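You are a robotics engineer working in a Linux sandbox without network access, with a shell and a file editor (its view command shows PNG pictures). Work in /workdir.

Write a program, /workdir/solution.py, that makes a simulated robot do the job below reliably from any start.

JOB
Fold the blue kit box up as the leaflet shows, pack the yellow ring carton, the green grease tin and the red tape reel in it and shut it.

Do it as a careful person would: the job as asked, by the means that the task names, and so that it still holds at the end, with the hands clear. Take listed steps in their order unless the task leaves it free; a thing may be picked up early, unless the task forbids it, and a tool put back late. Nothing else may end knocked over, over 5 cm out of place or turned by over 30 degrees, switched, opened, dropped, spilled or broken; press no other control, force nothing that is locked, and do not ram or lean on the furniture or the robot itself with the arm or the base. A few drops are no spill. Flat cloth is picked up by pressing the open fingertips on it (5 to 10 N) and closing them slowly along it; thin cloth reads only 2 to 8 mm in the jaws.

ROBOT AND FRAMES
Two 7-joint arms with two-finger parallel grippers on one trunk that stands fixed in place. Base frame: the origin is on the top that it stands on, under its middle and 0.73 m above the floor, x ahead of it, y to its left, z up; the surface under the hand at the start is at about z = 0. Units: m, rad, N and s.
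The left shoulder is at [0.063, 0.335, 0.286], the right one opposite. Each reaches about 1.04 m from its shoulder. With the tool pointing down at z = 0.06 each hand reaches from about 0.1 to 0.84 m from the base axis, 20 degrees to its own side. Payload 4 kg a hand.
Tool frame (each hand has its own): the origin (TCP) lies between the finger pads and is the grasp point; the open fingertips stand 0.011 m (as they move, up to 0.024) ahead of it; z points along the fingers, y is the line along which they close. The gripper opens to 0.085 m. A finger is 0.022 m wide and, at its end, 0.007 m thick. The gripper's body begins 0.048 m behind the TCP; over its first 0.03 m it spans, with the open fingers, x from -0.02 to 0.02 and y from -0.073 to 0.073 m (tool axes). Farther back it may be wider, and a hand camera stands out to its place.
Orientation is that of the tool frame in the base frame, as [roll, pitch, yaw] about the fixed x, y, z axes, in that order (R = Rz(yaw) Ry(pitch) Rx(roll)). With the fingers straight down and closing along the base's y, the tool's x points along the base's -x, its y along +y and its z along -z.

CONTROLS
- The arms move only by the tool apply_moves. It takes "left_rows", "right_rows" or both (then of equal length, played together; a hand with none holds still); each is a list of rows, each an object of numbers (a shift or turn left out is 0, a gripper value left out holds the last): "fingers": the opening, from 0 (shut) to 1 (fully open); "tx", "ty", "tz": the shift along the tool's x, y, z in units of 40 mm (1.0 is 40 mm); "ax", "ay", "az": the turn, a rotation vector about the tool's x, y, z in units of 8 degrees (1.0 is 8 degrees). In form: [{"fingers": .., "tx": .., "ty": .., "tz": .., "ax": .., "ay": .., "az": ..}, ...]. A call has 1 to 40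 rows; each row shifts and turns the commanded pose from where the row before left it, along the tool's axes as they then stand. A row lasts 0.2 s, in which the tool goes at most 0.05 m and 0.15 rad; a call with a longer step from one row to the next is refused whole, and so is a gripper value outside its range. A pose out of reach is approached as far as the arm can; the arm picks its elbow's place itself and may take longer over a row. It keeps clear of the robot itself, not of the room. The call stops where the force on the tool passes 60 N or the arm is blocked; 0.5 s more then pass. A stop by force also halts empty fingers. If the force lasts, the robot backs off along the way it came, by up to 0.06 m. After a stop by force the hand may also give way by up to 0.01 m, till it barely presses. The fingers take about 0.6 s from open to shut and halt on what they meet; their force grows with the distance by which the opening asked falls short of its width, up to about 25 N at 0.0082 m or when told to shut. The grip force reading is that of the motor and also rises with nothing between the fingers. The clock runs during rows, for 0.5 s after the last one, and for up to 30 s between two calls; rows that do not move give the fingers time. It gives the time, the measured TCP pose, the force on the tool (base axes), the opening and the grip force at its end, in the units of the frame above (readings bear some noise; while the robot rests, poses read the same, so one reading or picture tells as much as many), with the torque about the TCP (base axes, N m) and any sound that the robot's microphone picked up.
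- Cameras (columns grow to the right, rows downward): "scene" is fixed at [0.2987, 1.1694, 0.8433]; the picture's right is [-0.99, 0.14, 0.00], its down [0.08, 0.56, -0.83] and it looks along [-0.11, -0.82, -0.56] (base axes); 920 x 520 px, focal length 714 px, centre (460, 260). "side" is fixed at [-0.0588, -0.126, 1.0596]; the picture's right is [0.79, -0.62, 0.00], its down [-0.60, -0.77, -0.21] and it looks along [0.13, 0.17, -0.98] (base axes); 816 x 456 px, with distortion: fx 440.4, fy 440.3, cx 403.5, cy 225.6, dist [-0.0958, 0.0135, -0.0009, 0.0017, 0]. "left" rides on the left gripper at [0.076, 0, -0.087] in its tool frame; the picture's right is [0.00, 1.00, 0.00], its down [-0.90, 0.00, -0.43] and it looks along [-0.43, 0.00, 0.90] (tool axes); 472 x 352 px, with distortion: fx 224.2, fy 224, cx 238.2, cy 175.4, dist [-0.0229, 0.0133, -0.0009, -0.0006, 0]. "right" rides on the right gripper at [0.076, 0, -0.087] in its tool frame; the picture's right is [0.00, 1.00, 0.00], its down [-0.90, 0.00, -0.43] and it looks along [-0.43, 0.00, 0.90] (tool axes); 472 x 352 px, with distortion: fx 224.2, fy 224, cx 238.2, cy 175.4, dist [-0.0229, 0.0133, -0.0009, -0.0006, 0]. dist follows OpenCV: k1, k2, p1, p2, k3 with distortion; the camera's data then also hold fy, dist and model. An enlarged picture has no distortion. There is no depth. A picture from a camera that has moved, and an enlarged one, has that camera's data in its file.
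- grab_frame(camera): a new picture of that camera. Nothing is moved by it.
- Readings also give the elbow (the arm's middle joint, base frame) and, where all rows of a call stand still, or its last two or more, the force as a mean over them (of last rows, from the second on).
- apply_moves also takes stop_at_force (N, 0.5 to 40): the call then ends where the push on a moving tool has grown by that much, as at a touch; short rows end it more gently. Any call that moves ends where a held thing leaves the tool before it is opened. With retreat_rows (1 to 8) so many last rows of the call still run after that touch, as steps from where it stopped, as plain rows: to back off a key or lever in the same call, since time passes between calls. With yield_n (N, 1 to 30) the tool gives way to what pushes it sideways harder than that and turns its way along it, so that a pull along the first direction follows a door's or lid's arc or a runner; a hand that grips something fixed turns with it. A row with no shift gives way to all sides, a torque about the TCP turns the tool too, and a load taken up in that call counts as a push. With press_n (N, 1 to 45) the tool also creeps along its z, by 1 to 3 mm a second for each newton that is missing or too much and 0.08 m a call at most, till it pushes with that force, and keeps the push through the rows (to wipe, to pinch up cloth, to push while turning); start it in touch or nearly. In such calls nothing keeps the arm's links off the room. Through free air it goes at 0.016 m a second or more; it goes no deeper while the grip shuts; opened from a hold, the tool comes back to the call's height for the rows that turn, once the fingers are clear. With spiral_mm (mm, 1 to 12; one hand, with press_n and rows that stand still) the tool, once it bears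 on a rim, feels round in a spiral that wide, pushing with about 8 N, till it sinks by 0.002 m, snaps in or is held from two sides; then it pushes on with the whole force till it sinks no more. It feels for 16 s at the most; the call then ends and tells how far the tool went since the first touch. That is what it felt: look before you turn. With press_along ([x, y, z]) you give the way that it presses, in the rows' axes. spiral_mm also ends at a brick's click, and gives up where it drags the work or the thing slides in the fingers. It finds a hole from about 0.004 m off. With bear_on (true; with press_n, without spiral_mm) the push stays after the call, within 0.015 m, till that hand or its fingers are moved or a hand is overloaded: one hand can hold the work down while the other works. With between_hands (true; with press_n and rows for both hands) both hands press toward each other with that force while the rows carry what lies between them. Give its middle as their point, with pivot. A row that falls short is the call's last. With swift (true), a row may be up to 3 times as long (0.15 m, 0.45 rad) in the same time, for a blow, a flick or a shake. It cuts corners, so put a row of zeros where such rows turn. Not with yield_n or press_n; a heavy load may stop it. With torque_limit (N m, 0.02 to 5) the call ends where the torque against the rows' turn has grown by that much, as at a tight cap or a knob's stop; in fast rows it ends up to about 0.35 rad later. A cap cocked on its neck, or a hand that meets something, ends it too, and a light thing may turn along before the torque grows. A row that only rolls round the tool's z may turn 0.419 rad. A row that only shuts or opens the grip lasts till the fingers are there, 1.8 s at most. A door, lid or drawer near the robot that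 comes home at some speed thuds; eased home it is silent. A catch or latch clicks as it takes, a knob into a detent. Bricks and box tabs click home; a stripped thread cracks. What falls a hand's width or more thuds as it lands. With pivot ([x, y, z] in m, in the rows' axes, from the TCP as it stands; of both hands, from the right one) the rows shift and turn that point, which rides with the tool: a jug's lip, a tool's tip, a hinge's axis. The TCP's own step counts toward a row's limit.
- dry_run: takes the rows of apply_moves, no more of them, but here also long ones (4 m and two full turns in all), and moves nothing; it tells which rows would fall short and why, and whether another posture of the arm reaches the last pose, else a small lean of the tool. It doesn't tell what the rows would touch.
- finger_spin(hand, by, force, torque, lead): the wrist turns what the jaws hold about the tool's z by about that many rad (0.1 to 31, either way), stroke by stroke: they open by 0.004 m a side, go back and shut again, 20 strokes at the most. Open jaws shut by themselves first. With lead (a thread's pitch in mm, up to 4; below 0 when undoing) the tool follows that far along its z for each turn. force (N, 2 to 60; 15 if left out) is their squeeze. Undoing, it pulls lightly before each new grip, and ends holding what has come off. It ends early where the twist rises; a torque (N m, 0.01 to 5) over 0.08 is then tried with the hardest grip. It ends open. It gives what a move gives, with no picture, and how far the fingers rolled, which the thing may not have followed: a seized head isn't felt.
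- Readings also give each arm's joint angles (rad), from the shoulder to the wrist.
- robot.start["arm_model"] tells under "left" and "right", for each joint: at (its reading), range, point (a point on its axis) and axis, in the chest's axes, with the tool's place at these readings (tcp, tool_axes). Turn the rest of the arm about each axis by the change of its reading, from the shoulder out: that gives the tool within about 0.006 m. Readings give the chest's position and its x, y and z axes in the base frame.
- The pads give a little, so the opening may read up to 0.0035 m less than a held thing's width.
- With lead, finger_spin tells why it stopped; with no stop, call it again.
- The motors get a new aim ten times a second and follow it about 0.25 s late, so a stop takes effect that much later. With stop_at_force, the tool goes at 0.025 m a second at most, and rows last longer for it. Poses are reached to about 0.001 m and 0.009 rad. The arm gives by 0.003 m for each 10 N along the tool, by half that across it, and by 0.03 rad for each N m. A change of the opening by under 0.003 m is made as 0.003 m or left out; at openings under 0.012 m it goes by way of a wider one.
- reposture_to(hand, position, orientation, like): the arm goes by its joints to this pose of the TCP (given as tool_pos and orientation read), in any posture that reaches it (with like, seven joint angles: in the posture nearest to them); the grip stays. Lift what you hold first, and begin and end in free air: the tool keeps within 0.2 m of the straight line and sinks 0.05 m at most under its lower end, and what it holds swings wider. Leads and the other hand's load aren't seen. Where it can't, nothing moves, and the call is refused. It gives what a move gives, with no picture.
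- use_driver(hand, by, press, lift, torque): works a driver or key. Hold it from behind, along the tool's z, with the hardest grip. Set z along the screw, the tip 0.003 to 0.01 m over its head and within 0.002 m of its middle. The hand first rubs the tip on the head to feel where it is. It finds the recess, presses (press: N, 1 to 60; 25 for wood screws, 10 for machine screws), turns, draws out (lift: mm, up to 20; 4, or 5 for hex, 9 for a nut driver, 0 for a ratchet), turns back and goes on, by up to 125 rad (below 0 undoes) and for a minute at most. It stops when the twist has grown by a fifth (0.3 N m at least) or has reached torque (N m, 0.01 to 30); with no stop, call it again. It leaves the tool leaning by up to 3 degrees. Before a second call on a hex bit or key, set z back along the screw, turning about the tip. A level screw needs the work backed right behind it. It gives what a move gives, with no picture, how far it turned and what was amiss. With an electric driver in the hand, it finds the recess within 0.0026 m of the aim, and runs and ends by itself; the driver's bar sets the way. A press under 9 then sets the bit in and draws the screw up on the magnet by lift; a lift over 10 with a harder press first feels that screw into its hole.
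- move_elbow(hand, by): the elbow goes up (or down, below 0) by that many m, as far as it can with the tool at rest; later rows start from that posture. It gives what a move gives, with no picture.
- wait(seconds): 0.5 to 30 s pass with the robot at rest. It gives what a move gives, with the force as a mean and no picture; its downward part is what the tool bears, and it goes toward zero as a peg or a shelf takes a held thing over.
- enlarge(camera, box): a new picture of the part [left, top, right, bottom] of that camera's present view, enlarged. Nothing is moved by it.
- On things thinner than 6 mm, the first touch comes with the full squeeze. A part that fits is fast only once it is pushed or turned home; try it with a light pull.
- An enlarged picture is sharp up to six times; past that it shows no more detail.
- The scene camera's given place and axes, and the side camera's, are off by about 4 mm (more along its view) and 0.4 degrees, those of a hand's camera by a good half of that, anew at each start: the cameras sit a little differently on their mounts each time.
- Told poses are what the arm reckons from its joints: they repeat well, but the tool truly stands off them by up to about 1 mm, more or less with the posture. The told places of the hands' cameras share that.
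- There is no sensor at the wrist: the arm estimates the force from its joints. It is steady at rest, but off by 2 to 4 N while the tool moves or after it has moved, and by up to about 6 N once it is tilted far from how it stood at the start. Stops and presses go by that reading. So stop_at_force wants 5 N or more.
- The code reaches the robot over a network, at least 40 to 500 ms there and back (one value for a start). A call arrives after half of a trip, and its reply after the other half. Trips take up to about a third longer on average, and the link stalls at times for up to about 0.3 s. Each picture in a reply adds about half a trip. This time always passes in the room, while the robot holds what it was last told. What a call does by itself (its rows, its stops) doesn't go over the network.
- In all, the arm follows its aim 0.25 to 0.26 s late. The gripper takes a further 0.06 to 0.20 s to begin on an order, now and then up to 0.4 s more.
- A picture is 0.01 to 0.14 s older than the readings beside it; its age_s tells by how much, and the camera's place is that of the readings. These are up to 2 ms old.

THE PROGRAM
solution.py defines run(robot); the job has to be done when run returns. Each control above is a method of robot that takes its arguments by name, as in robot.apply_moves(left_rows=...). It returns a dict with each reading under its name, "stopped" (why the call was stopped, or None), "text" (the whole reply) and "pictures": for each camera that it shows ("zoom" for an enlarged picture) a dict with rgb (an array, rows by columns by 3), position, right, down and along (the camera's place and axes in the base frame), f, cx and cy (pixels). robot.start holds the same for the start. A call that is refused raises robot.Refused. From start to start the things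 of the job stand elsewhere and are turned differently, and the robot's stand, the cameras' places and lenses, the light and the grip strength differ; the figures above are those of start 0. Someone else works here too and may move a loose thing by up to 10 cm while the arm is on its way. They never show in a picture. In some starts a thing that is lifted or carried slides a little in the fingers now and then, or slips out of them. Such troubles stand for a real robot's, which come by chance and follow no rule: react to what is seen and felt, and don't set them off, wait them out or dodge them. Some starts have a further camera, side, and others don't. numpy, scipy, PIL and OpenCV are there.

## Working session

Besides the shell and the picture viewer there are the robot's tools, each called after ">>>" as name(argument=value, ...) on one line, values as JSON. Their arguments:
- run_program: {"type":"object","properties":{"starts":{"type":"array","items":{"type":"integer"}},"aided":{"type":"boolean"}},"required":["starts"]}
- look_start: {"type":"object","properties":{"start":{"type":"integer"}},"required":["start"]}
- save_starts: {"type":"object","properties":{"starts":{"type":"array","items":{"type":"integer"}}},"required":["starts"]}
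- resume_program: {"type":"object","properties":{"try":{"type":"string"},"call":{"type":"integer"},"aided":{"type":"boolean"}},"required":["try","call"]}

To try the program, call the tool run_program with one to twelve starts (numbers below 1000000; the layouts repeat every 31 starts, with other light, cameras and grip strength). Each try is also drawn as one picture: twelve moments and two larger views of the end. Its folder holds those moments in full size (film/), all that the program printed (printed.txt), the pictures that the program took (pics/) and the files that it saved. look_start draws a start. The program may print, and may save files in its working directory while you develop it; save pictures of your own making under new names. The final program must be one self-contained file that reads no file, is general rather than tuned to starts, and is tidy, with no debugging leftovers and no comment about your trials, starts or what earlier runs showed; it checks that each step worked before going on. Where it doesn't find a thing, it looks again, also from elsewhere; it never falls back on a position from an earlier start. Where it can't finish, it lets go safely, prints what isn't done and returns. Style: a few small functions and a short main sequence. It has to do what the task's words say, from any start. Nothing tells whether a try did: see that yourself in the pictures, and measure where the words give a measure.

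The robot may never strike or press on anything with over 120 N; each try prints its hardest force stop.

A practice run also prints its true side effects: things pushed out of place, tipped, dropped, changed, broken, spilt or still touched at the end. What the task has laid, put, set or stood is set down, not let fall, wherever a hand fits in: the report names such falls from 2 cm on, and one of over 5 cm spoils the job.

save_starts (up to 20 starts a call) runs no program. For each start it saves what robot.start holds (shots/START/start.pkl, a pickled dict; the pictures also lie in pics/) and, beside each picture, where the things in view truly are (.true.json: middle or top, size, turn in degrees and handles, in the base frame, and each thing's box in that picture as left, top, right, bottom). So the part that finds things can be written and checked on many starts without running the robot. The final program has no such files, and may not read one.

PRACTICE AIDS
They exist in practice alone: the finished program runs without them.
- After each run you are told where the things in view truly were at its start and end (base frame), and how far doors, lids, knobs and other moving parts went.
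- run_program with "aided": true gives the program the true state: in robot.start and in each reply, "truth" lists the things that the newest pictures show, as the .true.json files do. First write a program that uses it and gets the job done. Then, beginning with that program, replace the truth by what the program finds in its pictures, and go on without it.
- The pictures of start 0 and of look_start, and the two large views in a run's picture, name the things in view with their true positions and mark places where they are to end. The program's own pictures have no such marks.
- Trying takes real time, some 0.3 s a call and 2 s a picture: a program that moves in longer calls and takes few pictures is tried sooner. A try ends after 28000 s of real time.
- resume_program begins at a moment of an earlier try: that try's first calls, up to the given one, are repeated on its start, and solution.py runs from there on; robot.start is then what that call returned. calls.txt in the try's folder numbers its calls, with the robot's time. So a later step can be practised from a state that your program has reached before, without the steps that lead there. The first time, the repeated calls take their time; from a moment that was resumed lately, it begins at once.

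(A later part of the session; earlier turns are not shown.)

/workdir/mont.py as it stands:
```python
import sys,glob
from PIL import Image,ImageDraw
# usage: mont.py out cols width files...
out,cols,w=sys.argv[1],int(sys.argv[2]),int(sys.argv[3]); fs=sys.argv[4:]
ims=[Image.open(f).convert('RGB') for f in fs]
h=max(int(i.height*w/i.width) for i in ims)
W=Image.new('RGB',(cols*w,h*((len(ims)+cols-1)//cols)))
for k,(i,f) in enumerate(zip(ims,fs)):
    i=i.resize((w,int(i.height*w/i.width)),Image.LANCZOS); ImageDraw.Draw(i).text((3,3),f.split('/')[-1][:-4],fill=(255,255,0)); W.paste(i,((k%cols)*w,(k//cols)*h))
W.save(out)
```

```bash
cd /workdir; cat runs/027_start8/printed.txt | cut -c1-200|head -20; python mont.py v/m.png 3 560 $(ls runs/027_start8/pics/*_zoom.png | tail -9)
```

```text
cmd restored (174.0, (0.251, 0.187, 0.1241), (0.262, -0.0202, 0.0281)) (174.0, (0.251, 0.1869, 0.124), (0.2619, -0.0199, 0.0282))
[4] nudge {'left back ear': 90.0, 'right back ear': 87.0, 'left side': 76.7, 'right side': 92.3, 'left front ear': 89.0, 'right front ear': 87.7} box [0.26, 0.018, 0.001] -177.0 0
[4] nudge left t=179.6 err(mm) [-2.5  0.6  0.8] rot 0.007 F [-7.2 -1.7  3.5] w 0.0 g 19.1
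[6] free {'right side': 86.1} box [0.26, 0.018, 0.001] -177.0 0
[9] nudge {'left side': 92.3} box [0.26, 0.019, 0.001] -176.0 0
[9] nudge left t=186.2 err(mm) [5.6 0.3 1.3] rot 0.014 F [7.7 0.9 1.9] w 0.0 g 18.5
[11] free {'left side': 84.9} box [0.259, 0.019, 0.001] -176.0 0
[16] 45 {'inner wall': 39.7, 'wall top': 10.1} box [0.259, 0.015, 0.001] -176.0 0
[16] 45 left t=199.1 err(mm) [-3.1  7.4  3.2] rot 0.037 F [-0.3 15.  13.4] w 0.0644 g 11.1
[18] free {'inner wall': 16.3, 'wall top': 0.4, 'front wall': 1.1} box [0.259, 0.015, 0.001] -176.0 0
[18] free left t=201.8 err(mm) [-0.5 -0.6  0.8] rot 0.004 F [ 0.3 -1.2 -1.1] w 0.0596 g 0.1
[20] a {'inner wall': 50.9, 'wall top': 13.2, 'front wall': 7.4} box [0.259, 0.015, 0.001] -176.0 0
[20] a left t=204.8 err(mm) [-0.3  1.6  1.1] rot 0.011 F [-0.5  3.1  2.9] w 0.0608 g 2.9
[22] b {'inner wall': 63.1, 'front wall': 34.3} box [0.259, 0.015, 0.001] -176.0 0
[22] b left t=207.3 err(mm) [0.1 1.1 0.7] rot 0.011 F [0.9 2.7 1.8] w 0.0608 g 2.8
[24] c {'inner wall': 72.6, 'front wall': 75.3} box [0.259, 0.016, 0.001] -176.0 0
[24] c left t=209.7 err(mm) [0.2 3.6 2.9] rot 0.010 F [-0.2 10.5  7.7] w 0.0591 g 0.1
[26] free {'inner wall': 37.4, 'wall top': 1.4, 'front wall': 36.5} box [0.259, 0.016, 0.001] -176.0 0
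[26] free left t=212.5 err(mm) [ 0.4 -0.9  1.2] rot 0.004 F [-0.5 -0.8  1.5] w 0.0596 g 0.2
[29] closed {'inner wall': 60.0, 'wall top': 8.7, 'left front ear': 90.3, 'right front ear': 90.1, 'front wall': 90.7} box [0.259, 0.016, 0.001] -176.0 0
```

View /workdir/v/m.png

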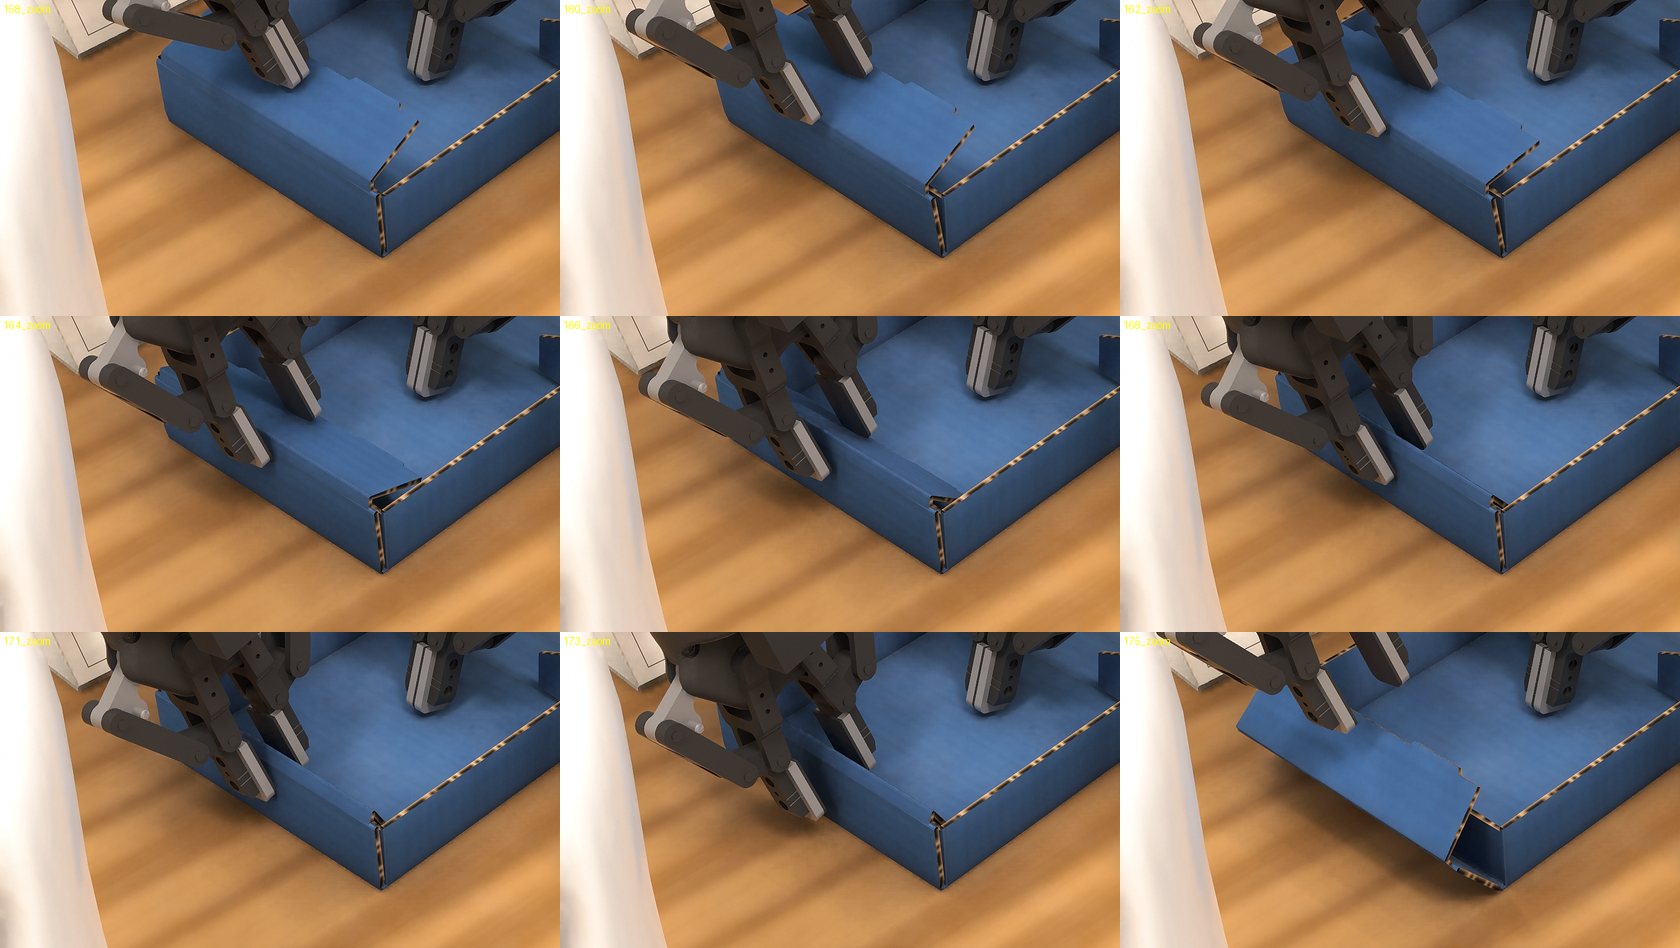

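```bash
cd /workdir && ls && cat lib.py
```

```text
exp
geo.py
layouts.py
lib.py
mk
mont.py
pics
rect.py
runs
shots
solution.py
start0
topview.py
v
import numpy as np, time
from scipy.spatial.transform import Rotation as Rot, Slerp
np.set_printoptions(precision=4,suppress=True,linewidth=200)
def unit(v):
    v=np.asarray(v,float); return v/np.linalg.norm(v)
def rot(axis,deg): return Rot.from_rotvec(unit(axis)*np.radians(deg)).as_matrix()
def pose(p,R):
    T=np.eye(4); T[:3,:3]=R; T[:3,3]=p; return T
def axes(z,y=None,x=None):
    z=unit(z)
    if y is not None:
        x=unit(np.cross(y,z)); y=np.cross(z,x)
    else:
        y=unit(np.cross(z,x)); x=np.cross(y,z)
    return np.column_stack([x,y,z])
def tip(w): return 0.011+np.sqrt(0.0575**2-(0.037-(0.085-w)/2)**2)-0.044
def interp(A,B,s):
    rv=Rot.from_matrix(A[:3,:3].T@B[:3,:3]).as_rotvec()
    return pose(A[:3,3]+s*(B[:3,3]-A[:3,3]),A[:3,:3]@Rot.from_rotvec(rv*s).as_matrix())
def dist(A,B):
    return np.linalg.norm(A[:3,3]-B[:3,3]),Rot.from_matrix(A[:3,:3].T@B[:3,:3]).magnitude()
import pickle
START=None
def use(n):
    global START
    START=pickle.load(open(f'/workdir/shots/{n}/start.pkl','rb'))
class Bot:
    def __init__(s,robot):
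        s.r=robot; s.last=robot.start if 'left_tool_pos' in robot.start else robot.wait(seconds=0.5); s.cmd={h:s.meas(h) for h in ('left','right')}; s.truth={}; s.note(robot.start); s.n=0
        s.w={h:s.last[h+'_opening'] for h in s.cmd}
        import glob
        if robot.start.get('time',1)>0:
            for f in sorted(glob.glob('/workdir/runs/*/cmd.pkl'))[::-1][:60]:
                d=pickle.load(open(f,'rb'))
                t,l,r=s.key()
                hit=[k for k in d if -1.2<k[0]-t<0.25 and np.abs(np.r_[k[1],k[2]]-np.r_[l,r]).max()<0.0007]
                if hit: s.cmd,s.w=map(dict,d[hit[-1]]); print('cmd restored',hit[-1],s.key()); break
            else: raise Exception(f'cmd NOT restored {s.key()}')
    log={}
    def key(s): return (s.last['time'],tuple(s.last['left_tool_pos']),tuple(s.last['right_tool_pos']))
    def save(s):
        s.log[s.key()]=(dict(s.cmd),dict(s.w)); pickle.dump(s.log,open('cmd.pkl','wb'))
    def meas(s,h): return pose(s.last[h+'_tool_pos'],Rot.from_euler('xyz',s.last[h+'_orientation']).as_matrix())
    def F(s,h): return np.array(s.last[h+'_ft_force'])
    def note(s,r):
        if 'time' in r and 'left_tool_pos' in r: s.last=r
        if r.get('truth'): s.tn=getattr(s,'n',0)
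        for t in r.get('truth') or []: s.truth[t['name'].replace('blue kit box ','')]=dict(t,at=s.last['time'])
        return r
    def call(s,name,**k):
        s.n+=1
        return s.note(getattr(s.r,name)(**k))
    def rows(s,h,way,step,turn):
        "way: list of (T,w or None)"
        out=[]; A=s.cmd[h]; w0=s.w[h]
        for B,w in way:
            d,a=dist(A,B); n=max(1,int(np.ceil(max(d/step,a/turn)-1e-9)))
            for i in range(1,n+1): out.append((interp(A,B,i/n),None if w is None else w0+(w-w0)*i/n))
            A=B; w0=w0 if w is None else w
        return out
    def play(s,step=0.04,turn=0.14,opts={},**ways):
        ways={h:[x if isinstance(x,tuple) else (x,None) for x in (w if isinstance(w,list) else [w])] for h,w in ways.items()}
        P={h:s.rows(h,w,step,turn) for h,w in ways.items()}
        n=max(map(len,P.values()))
        for h in P: P[h]+= [(P[h][-1][0],None)]*(n-len(P[h]))
        for i in range(0,n,40):
            k=dict(opts)
            for h in P:
                rows=[]
                for B,w in P[h][i:i+40]:
                    D=np.linalg.inv(s.cmd[h])@B; rv=Rot.from_matrix(D[:3,:3]).as_rotvec()/np.radians(8); t=D[:3,3]/0.04
                    row=dict(tx=t[0],ty=t[1],tz=t[2],ax=rv[0],ay=rv[1],az=rv[2])
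                    if w is not None: row['fingers']=float(np.clip(w/0.085,0,1)); s.w[h]=w
                    rows.append({a:float(b) for a,b in row.items()}); s.cmd[h]=B
                k[h+'_rows']=rows
            r=s.call('apply_moves',**k)
            if r['stopped']: s.sync()
            elif opts:
                for h in P: s.cmd[h]=s.meas(h)
            if r['stopped']:
                print('  stopped:',r['stopped'][:90])
                if 'force' in r['stopped'] and not opts: s.save(); raise Exception('force stop')
                break
        s.save()
        return r
    def sync(s,*hs):
        for h in hs or s.cmd: s.cmd[h]=s.meas(h)
    def show(s,tag='',*hs):
        for h in hs or s.cmd:
            M=s.meas(h); print(f'[{s.n}] {tag} {h} t={s.last["time"]:.1f} err(mm)',np.round((M[:3,3]-s.cmd[h][:3,3])*1000,1),'rot %.3f'%dist(M,s.cmd[h])[1],'F',s.F(h),'w',s.last[h+'_opening'],'g',s.last[h+'_grasp_force'])
    def angles(s,tag=''):
        old=getattr(s,'old',{}); s.old=dict(old); new={n:t['now'] for n,t in s.truth.items() if 'now' in t and abs(t['now']-old.get(n,0))>1.0}; s.old.update(new)
        print(f'[{s.n}] {tag}',new,'box',s.truth['blue kit box']['centre'],s.truth['blue kit box']['yaw'],s.truth['blue kit box']['tilt'])
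    def box(s):
        b=s.truth['blue kit box']; c=np.array(b['centre']); yaw=np.radians(b['yaw'])
        t=s.truth.get('lid flap')
        if t and t['at']==b['at'] and t['pivot'][2]<0.01:
            d=np.array(t['pivot'])-c; yaw=np.arctan2(d[1],d[0])-np.pi/2
        return pose([c[0],c[1],0],rot([0,0,1],np.degrees(yaw)))
    def zoom(s,P,size=0.15,cam='scene'):
        c=START['pictures'][cam]
        d=np.asarray(P)-c['position']; z=d@c['along']; u=c['f']*(d@c['right'])/z+c['cx']; v=c['f']*(d@c['down'])/z+c['cy']; r=c['f']*size/z/2
        H,W=c['rgb'].shape[:2]
        return s.call('enlarge',camera=cam,box=[int(max(0,u-r*W/H)),int(max(0,v-r)),int(min(W,u+r*W/H)),int(min(H,v+r))])
def skew(a): return np.array([[0,-a[2],a[1]],[a[2],0,-a[0]],[-a[1],a[0],0]])
class Arm:
    def __init__(s,start,h):
        start=START
        m=start['arm_model'][h]; s.at=np.array(m['at']); s.lo,s.hi=np.array(m['range']).T
        s.pt=np.array(m['point'])+start['chest position']; s.ax=np.array([unit(a) for a in m['axis']])
        s.T0=pose(np.array(m['tcp'])+start['chest position'],Rot.from_euler('xyz',start[h+'_orientation']).as_matrix())
        s.K=[skew(a) for a in s.ax]; s.K2=[k@k for k in s.K]
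    def fk(s,q):
        R=np.eye(3); t=np.zeros(3); P=[];A=[]
        for i in range(7):
            P.append(R@s.pt[i]+t); A.append(R@s.ax[i]); d=q[i]-s.at[i]
            Ri=np.eye(3)+np.sin(d)*s.K[i]+(1-np.cos(d))*s.K2[i]
            t=t+R@(s.pt[i]-Ri@s.pt[i]); R=R@Ri
        return pose(t,R)@s.T0,np.array(P),np.array(A)
    def ik(s,T,q,it=60,q3=0.0):
        q=np.array(q,float)
        for _ in range(it):
            M,P,A=s.fk(q); e=np.r_[T[:3,3]-M[:3,3],0.3*Rot.from_matrix(T[:3,:3]@M[:3,:3].T).as_rotvec(),0.05*(q3-q[2])]
            if np.abs(e).max()<1e-4: break
            J=np.vstack([np.cross(A,M[:3,3]-P).T,0.3*A.T,0.05*np.eye(7)[2]])
            dq=np.linalg.solve(J.T@J+1e-4*np.eye(7),J.T@e); q+=dq*min(1,0.4/np.abs(dq).max())
        q[6]=(q[6]+np.pi)%(2*np.pi)-np.pi
        return q,np.abs(e[:6]).max()
def home(b,h,T):
    a=Arm(b.r.start,h); sh=a.pt[1]; az=np.arctan2(T[1,3]-sh[1],T[0,3]-sh[0])*(1 if h=='right' else -1)
    q,e=a.ik(T,[az,0.3,0,1.8,0,1.1,0])
    r=b.call('reposture_to',hand=h,position=T[:3,3].tolist(),orientation=Rot.from_matrix(T[:3,:3]).as_euler('xyz').tolist(),like=q.tolist())
    b.cmd[h]=T; b.save(); print(h,'like',q,'got',r[h+'_joint angles'],r['stopped']); return r
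def tool(B,p,R,w=0.0,side=0.0):
    "tool pose with the fingertip point (side along tool y) at p in frame B"
    return B@pose(np.array(p,float)-R@np.array([0,side,tip(w)]),R)
def down(cam_deg,lean=0,to_deg=0):
    "tool down, camera side towards cam_deg; wrist leans by lean towards to_deg"
    R=rot([0,0,1],cam_deg)@axes([0,0,-1],x=[1,0,0])
    a=np.radians(to_deg)
    return rot([-np.sin(a),np.cos(a),0],lean)@R
def up(T,dz):
    T=T.copy(); T[2,3]+=dz; return T
I4=np.eye(4)
def corner(B,p,R,off,w=0.0):
    "tool pose so that the tool-frame point (off x, off y, tip) lies at p"
    return B@pose(np.array(p,float)-R@np.array([off[0],off[1],tip(w)]),R)
def look(b,tag,B,p=(0,0,0.02),size=0.25,*hs):
    b.zoom((B@[*p,1])[:3],size); b.angles(tag)
    if hs: b.show(tag,*hs)
def hold(b,h,B,p,R,depth=0.008,high=0.09):
    b.play(**{h:[(tool(B,[p[0],p[1],high],R),0.0),tool(B,[p[0],p[1],0.014],R)]})
    lift=0.011*abs(R[2,0])+0.007*abs(R[2,1])
    b.play(**{h:[tool(B,[p[0],p[1],lift-depth],R)]},step=0.005); b.show('hold',h)
def release(b,h,dz=0.1):
    b.play(**{h:[up(b.cmd[h],0.015)]},step=0.008); b.play(**{h:[up(b.cmd[h],dz)]})
def padpose(Hf,cam,w,lean=4):
    "C(x,z): the outer pad's inner bottom edge at (x,z) of the hinge frame; cam=+1: camera to +y of that frame"
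    R=down(90*cam,lean,0); sg=np.sign((R@[0,1,0])[0])
    return lambda x,z:corner(Hf,[x,0,z],R,(0,sg*w/2),w)
def shift(T,d):
    T=T.copy(); T[:3,3]+=d; return T
def fold(b,h,B,hinge,out_deg,L,cam,top,dbg=False,pre=0.017,w=0.06,r=None,lean=5):
    o='left' if h=='right' else 'right'; H0=b.cmd[o]
    Hf=B@pose([hinge[0],hinge[1],0],rot([0,0,1],out_deg)); C=padpose(Hf,cam,w,lean); out=Hf[:3,0]
    r=r or L-0.011
    b.play(**{h:[(C(L+0.006,0.08),w),C(L+0.006,0.012)]})
    b.play(**{h:[C(L+0.006,0.002),C(L+0.006,-0.002)]},step=0.005)
    if dbg: b.show('down',h)
    b.play(**{h:[C(L+0.001,-0.002)]+[C(L-pre*k,-0.002) for k in (.25,.5,.75,1)],o:[H0]+[shift(H0,out*0.005*k) for k in (.25,.5,.75,1)]},step=0.006)
    if dbg: look(b,'in',Hf,(0,0,0.02),0.14,h,o)
    ts=np.arange(5,71,5); 
    way=[C(L*np.cos(np.radians(t))-np.interp(t,[35,70],[pre,0.005]),L*np.sin(np.radians(t))*0.75-0.001) for t in ts]
    b.play(**{h:way[:7]},step=0.006)
    if dbg: look(b,'arc',Hf,(0,0,0.02),0.14,h,o)
    b.play(**{h:way[7:],o:[H0]},step=0.006)
    if dbg: look(b,'arc',Hf,(0,0,0.02),0.14,h)
    def at(th):
        t=np.radians(th); n=0.0015-0.004
        return C(r*np.cos(t)+n*np.sin(t),0.0015+r*np.sin(t)-n*np.cos(t))
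    b.play(**{h:[at(a) for a in np.linspace(90,top,9)]},step=0.006)
    look(b,'top',Hf,(0,0,0.02),0.14,h)
    b.play(**{h:[at(a) for a in np.linspace(top,90,5)]+[C(0.015,r),C(0.015,0.08)]},step=0.012)
    look(b,'free',Hf,(0,0,0.02),0.14)
def ear(b,h,B,sx,sy,R,top=168,r=0.034,z=0.010,side=88,dbg=False,first=-45):
    "closed fingers sweep the ear at corner (sx,sy) inward"
    lean=z/np.tan(np.radians(side))
    H=np.array([sx*(0.0815+lean),sy*0.0783])
    def at(th,gap=0.0):
        t=np.radians(th); d=np.array([-sx*np.sin(t),sy*np.cos(t)]); n=np.array([sx*np.cos(t),sy*np.sin(t)])
        cs=[R[:2,0]*a*0.011+R[:2,1]*c*0.010 for a in(-1,1) for c in(-1,1)]
        s=max(c@n for c in cs)
        p=H+d*r+n*(0.0015+s+gap); return [p[0],p[1],z]
    p=at(first,0.014)
    b.play(**{h:[(tool(B,[p[0],p[1],0.075],R),0.0),tool(B,p,R)]})
    b.play(**{h:[tool(B,at(t),R) for t in range(first,91,15)]},step=0.012)
    if dbg: look(b,'90',B,(H[0],H[1],0.02),0.14,h)
    b.play(**{h:[tool(B,at(t),R) for t in np.linspace(100,top,7)]},step=0.012)
    look(b,'top',B,(H[0],H[1],0.02),0.14,h)
    p=at(top,0.012)
    b.play(**{h:[tool(B,p,R),tool(B,[p[0],p[1],0.075],R)]},step=0.012)
    look(b,'free',B,(H[0],H[1],0.02),0.14)

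def tilt(cam_deg,lx,ly):
    "tool down, wrist leaning by lx degrees toward +x and ly toward +y"
    return down(cam_deg,np.hypot(lx,ly),np.degrees(np.arctan2(ly,lx)))
def front(b,h,B,cam,roll,dbg=True):
    Hf=B@pose([0,-0.1206,0],rot([0,0,1],-90)); L=0.043; w=0.06; pre=0.014
    R=rot([1,0,0],roll)@down(90*cam,5,0); sg=np.sign((R@[0,1,0])[0]); low=-np.sign(R[2,0])*0.011
    C=lambda x,z:corner(Hf,[x,0,z],R,(low,sg*w/2),w)
    see=lambda t:look(b,t,Hf,(0,0,0.03),0.16,h)
    b.play(**{h:[(C(L+0.008,0.07),w),C(L+0.008,0.012)]})
    b.play(**{h:[C(L+0.008,0.002),C(L+0.008,-0.002),C(L-pre,-0.002)]},step=0.006)
    way=[C(L*np.cos(np.radians(t))-pre,L*np.sin(np.radians(t))*0.8-0.001) for t in np.arange(5,46,5)]
    b.play(**{h:way},step=0.006); see('45')
    b.play(**{h:[C(0.05,0.02),C(0.05,0.001)]},step=0.012); see('free')
    Hf=B@pose([0,-0.0816,0],rot([0,0,1],-90))
    b.play(**{h:[C(x/1000,z/1000) for x,z in((74,1),(70,8),(63,18),(52,31))]},step=0.008); see('a')
    b.play(**{h:[C(x/1000,z/1000) for x,z in((40,42),(23,52))]},step=0.008); see('b')
    b.play(**{h:[C(x/1000,z/1000) for x,z in((0,57),(-21,53))]},step=0.008); see('c')
    b.play(**{h:[C(x/1000,z/1000) for x,z in((0,57),(23,55),(55,55),(55,90))]},step=0.02); see('free')
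def rollover(b,h,B,cam,roll,tl=12):
    Hf=B@pose([0,-0.0816,0],rot([0,0,1],-90)); L=0.082
    R=rot([1,0,0],roll)@down(90*cam,tl,0); sg=np.sign((R@[0,1,0])[0])
    see=lambda t:look(b,t,Hf,(0,0,0.03),0.16,h)
    D=lambda x,z,w:(corner(Hf,[x/1000,0,z/1000],R,(0,-sg*w/2000),w/1000),w/1000)   # inner face of the inner pad
    b.play(**{h:[D(75,90,0),D(75,90,0),D(75,50,0)]})
    b.play(**{h:[D(30,53,0),D(7,60,0),D(-12,61,0),D(-21,57,0)]},step=0.01); see('closed')
    for x,z,w in ((-21,57,28),(-24,48,29),(-24,38,28),(-20,29,25),(-15,22,19),(-7.5,18,0)):
        r=b.play(**{h:[D(x,z,w)]*3 if w else [(D(x,z,8)[0],0.0)]*3},step=0.004); see((x,z,w))
        if 'lick' in r['text']: print(r['text'][-200:])
    b.play(**{h:[D(-18,18,28)]*3}); see('open')
    b.play(**{h:[D(-10,80,28)]}); see('out')

def over(b,h,B,sx,y,cam,top=170):
    Hf=B@pose([sx*0.0815,y,0],rot([0,0,1],90-90*sx)); C=padpose(Hf,cam,0.06,5); r=0.031
    def at(th):
        t=np.radians(th); n=0.0015-0.004
        return C(r*np.cos(t)+n*np.sin(t),0.0015+r*np.sin(t)-n*np.cos(t))
    b.play(**{h:[C(0.025,0.07),C(0.025,0.03)]})
    b.play(**{h:[at(a) for a in range(90,top+1,10)]},step=0.006); look(b,'over',Hf,(0,0,0.02),0.14,h)
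    b.play(**{h:[at(a) for a in range(top-10,89,-10)]+[C(0.015,r),C(0.015,0.08)]},step=0.012); look(b,'free',Hf,(0,0,0.02),0.14)
def nudge(b,h,B,sx,y,R):
    P=lambda x,z:tool(B,[sx*x,y,z],R)
    b.play(**{h:[(P(0.11,0.07),0.0),P(0.11,0.028)]})
    b.play(**{h:[P(0.0885,0.028),P(0.0885,0.028)]},step=0.008); look(b,'nudge',B,(sx*0.08,y,0.02),0.14,h)
    b.play(**{h:[P(0.105,0.028),P(0.105,0.07)]},step=0.015); look(b,'free',B,(sx*0.08,y,0.02),0.14)
```

```bash
cd /workdir && cat exp/e13.py && cat mk && tail -50 runs/027_start8/calls.txt && cat runs/027_start8/printed.txt
```

```text
def run(robot):
    use(8)
    b=Bot(robot); b.zoom([0.25,0.0,0],0.3); B=b.box(); h='left'
    nudge(b,h,B,1,-0.06,tilt(270,4,0)); nudge(b,h,B,-1,-0.06,tilt(270,-4,0))
    b.play(left=[tool(B,[0.0,-0.17,0.1],down(180,5,180))])
    front(b,h,B,-1,12)
    rollover(b,h,b.box(),-1,12)
#!/bin/sh
cat lib.py "$@" > solution.py
93 166.6 s apply_moves
94 169.8 s apply_moves
95 170.1 s enlarge
96 172.1 s apply_moves
97 174.0 s apply_moves
98 174.3 s enlarge
99 178.0 s apply_moves
100 179.6 s apply_moves
101 179.8 s enlarge
102 181.8 s apply_moves
103 182.0 s enlarge
104 184.7 s apply_moves
105 186.2 s apply_moves
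106 186.6 s enlarge
107 188.5 s apply_moves
108 188.8 s enlarge
109 192.1 s apply_moves
110 193.8 s apply_moves
111 196.5 s apply_moves
112 199.1 s apply_moves
113 199.4 s enlarge
114 201.8 s apply_moves
115 202.1 s enlarge
116 204.8 s apply_moves
117 205.1 s enlarge
118 207.3 s apply_moves
119 207.6 s enlarge
120 209.7 s apply_moves
121 210.0 s enlarge
122 212.5 s apply_moves
123 212.9 s enlarge
124 214.7 s apply_moves
125 217.6 s apply_moves
126 217.9 s enlarge
127 220.0 s apply_moves
128 220.3 s enlarge
129 222.2 s apply_moves
130 222.5 s enlarge
131 224.5 s apply_moves
132 224.7 s enlarge
133 226.6 s apply_moves
134 227.0 s enlarge
135 228.7 s apply_moves
136 228.9 s enlarge
137 230.5 s apply_moves
138 230.8 s enlarge
139 232.3 s apply_moves
140 232.6 s enlarge
141 233.9 s apply_moves
142 234.2 s enlarge
cmd restored (174.0, (0.251, 0.187, 0.1241), (0.262, -0.0202, 0.0281)) (174.0, (0.251, 0.1869, 0.124), (0.2619, -0.0199, 0.0282))
[4] nudge {'left back ear': 90.0, 'right back ear': 87.0, 'left side': 76.7, 'right side': 92.3, 'left front ear': 89.0, 'right front ear': 87.7} box [0.26, 0.018, 0.001] -177.0 0
[4] nudge left t=179.6 err(mm) [-2.5  0.6  0.8] rot 0.007 F [-7.2 -1.7  3.5] w 0.0 g 19.1
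[6] free {'right side': 86.1} box [0.26, 0.018, 0.001] -177.0 0
[9] nudge {'left side': 92.3} box [0.26, 0.019, 0.001] -176.0 0
[9] nudge left t=186.2 err(mm) [5.6 0.3 1.3] rot 0.014 F [7.7 0.9 1.9] w 0.0 g 18.5
[11] free {'left side': 84.9} box [0.259, 0.019, 0.001] -176.0 0
[16] 45 {'inner wall': 39.7, 'wall top': 10.1} box [0.259, 0.015, 0.001] -176.0 0
[16] 45 left t=199.1 err(mm) [-3.1  7.4  3.2] rot 0.037 F [-0.3 15.  13.4] w 0.0644 g 11.1
[18] free {'inner wall': 16.3, 'wall top': 0.4, 'front wall': 1.1} box [0.259, 0.015, 0.001] -176.0 0
[18] free left t=201.8 err(mm) [-0.5 -0.6  0.8] rot 0.004 F [ 0.3 -1.2 -1.1] w 0.0596 g 0.1
[20] a {'inner wall': 50.9, 'wall top': 13.2, 'front wall': 7.4} box [0.259, 0.015, 0.001] -176.0 0
[20] a left t=204.8 err(mm) [-0.3  1.6  1.1] rot 0.011 F [-0.5  3.1  2.9] w 0.0608 g 2.9
[22] b {'inner wall': 63.1, 'front wall': 34.3} box [0.259, 0.015, 0.001] -176.0 0
[22] b left t=207.3 err(mm) [0.1 1.1 0.7] rot 0.011 F [0.9 2.7 1.8] w 0.0608 g 2.8
[24] c {'inner wall': 72.6, 'front wall': 75.3} box [0.259, 0.016, 0.001] -176.0 0
[24] c left t=209.7 err(mm) [0.2 3.6 2.9] rot 0.010 F [-0.2 10.5  7.7] w 0.0591 g 0.1
[26] free {'inner wall': 37.4, 'wall top': 1.4, 'front wall': 36.5} box [0.259, 0.016, 0.001] -176.0 0
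[26] free left t=212.5 err(mm) [ 0.4 -0.9  1.2] rot 0.004 F [-0.5 -0.8  1.5] w 0.0596 g 0.2
[29] closed {'inner wall': 60.0, 'wall top': 8.7, 'left front ear': 90.3, 'right front ear': 90.1, 'front wall': 90.7} box [0.259, 0.016, 0.001] -176.0 0
[29] closed left t=217.6 err(mm) [ 0.3 -0.3  1. ] rot 0.006 F [-1.5  3.2  0.2] w 0.0 g 17.5
[31] (-21, 57, 28) {'inner wall': 65.8, 'left front ear': 89.0, 'front wall': 86.5} box [0.259, 0.016, 0.001] -176.0 0
[31] (-21, 57, 28) left t=220.0 err(mm) [ 0.3 -1.5  2.2] rot 0.004 F [-1.  -2.4  3. ] w 0.0283 g 0.7
[33] (-24, 48, 29) {'inner wall': 82.1, 'wall top': 10.9} box [0.26, 0.016, 0.001] -176.0 0
[33] (-24, 48, 29) left t=222.2 err(mm) [ 0.5 -1.   2. ] rot 0.005 F [-0.6 -2.4  3.2] w 0.0283 g 0.5
[35] (-24, 38, 28) {'inner wall': 100.4, 'front wall': 89.5} box [0.26, 0.016, 0.001] -176.0 0
[35] (-24, 38, 28) left t=224.5 err(mm) [ 0.3 -1.3  2. ] rot 0.005 F [-0.5 -1.9  4.2] w 0.0283 g 1.2
[37] (-20, 29, 25) {'inner wall': 120.4} box [0.26, 0.016, 0.001] -176.0 0
[37] (-20, 29, 25) left t=226.6 err(mm) [ 0.3 -1.5  2.2] rot 0.004 F [-1.1 -1.9  4.5] w 0.026 g 0.6
[39] (-15, 22, 19) {'inner wall': 129.9, 'wall top': 15.3} box [0.26, 0.016, 0.001] -176.0 0
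[39] (-15, 22, 19) left t=228.7 err(mm) [ 0.5 -2.8  3.8] rot 0.008 F [-1.1 -4.9  7.1] w 0.0199 g 2.6
[41] (-7.5, 18, 0) {'left side': 86.0, 'wall top': 23.8} box [0.26, 0.016, 0.001] -176.0 0
[41] (-7.5, 18, 0) left t=230.5 err(mm) [ 0.5 -4.1  5.7] rot 0.008 F [-2.1 -7.9 12.4] w 0.0179 g 24.3
[43] open {'inner wall': 128.4, 'wall top': 21.8} box [0.26, 0.016, 0.001] -176.0 0
[43] open left t=232.3 err(mm) [ 0.4 -1.   1.9] rot 0.006 F [-0.8 -1.8  2. ] w 0.0288 g 1.8
[45] out {'left side': 84.9, 'inner wall': 74.4, 'wall top': 10.1, 'left front ear': 87.8, 'right front ear': 87.8, 'front wall': 52.0} box [0.26, 0.017, 0.001] -176.0 0
[45] out left t=233.9 err(mm) [ 0.5 -0.7  0.8] rot 0.006 F [ 0.4 -2.1 -1.7] w 0.0283 g 0.1
```

```bash
cd /workdir && ls runs/027_start8 runs/027_start8/pics && cat mont.py && python mont.py v/m.png 4 480 $(ls runs/027_start8/pics/*.png | tail -8)
```

```text
runs/027_start8:
calls.txt
cmd.pkl
film
film.png
pics
printed.txt
solution.py

runs/027_start8/pics:
126_zoom.json
126_zoom.png
130_zoom.json
130_zoom.png
132_zoom.json
132_zoom.png
135_zoom.json
135_zoom.png
137_zoom.json
137_zoom.png
143_zoom.json
143_zoom.png
145_zoom.json
145_zoom.png
148_zoom.json
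148_zoom.png
150_zoom.json
150_zoom.png
152_zoom.json
152_zoom.png
154_zoom.json
154_zoom.png
158_zoom.json
158_zoom.png
160_zoom.json
160_zoom.png
162_zoom.json
162_zoom.png
164_zoom.json
164_zoom.png
166_zoom.json
166_zoom.png
168_zoom.json
168_zoom.png
171_zoom.json
171_zoom.png
173_zoom.json
173_zoom.png
175_zoom.json
175_zoom.png
import sys,glob
from PIL import Image,ImageDraw
# usage: mont.py out cols width files...
out,cols,w=sys.argv[1],int(sys.argv[2]),int(sys.argv[3]); fs=sys.argv[4:]
ims=[Image.open(f).convert('RGB') for f in fs]
h=max(int(i.height*w/i.width) for i in ims)
W=Image.new('RGB',(cols*w,h*((len(ims)+cols-1)//cols)))
for k,(i,f) in enumerate(zip(ims,fs)):
    i=i.resize((w,int(i.height*w/i.width)),Image.LANCZOS); ImageDraw.Draw(i).text((3,3),f.split('/')[-1][:-4],fill=(255,255,0)); W.paste(i,((k%cols)*w,(k//cols)*h))
W.save(out)
```

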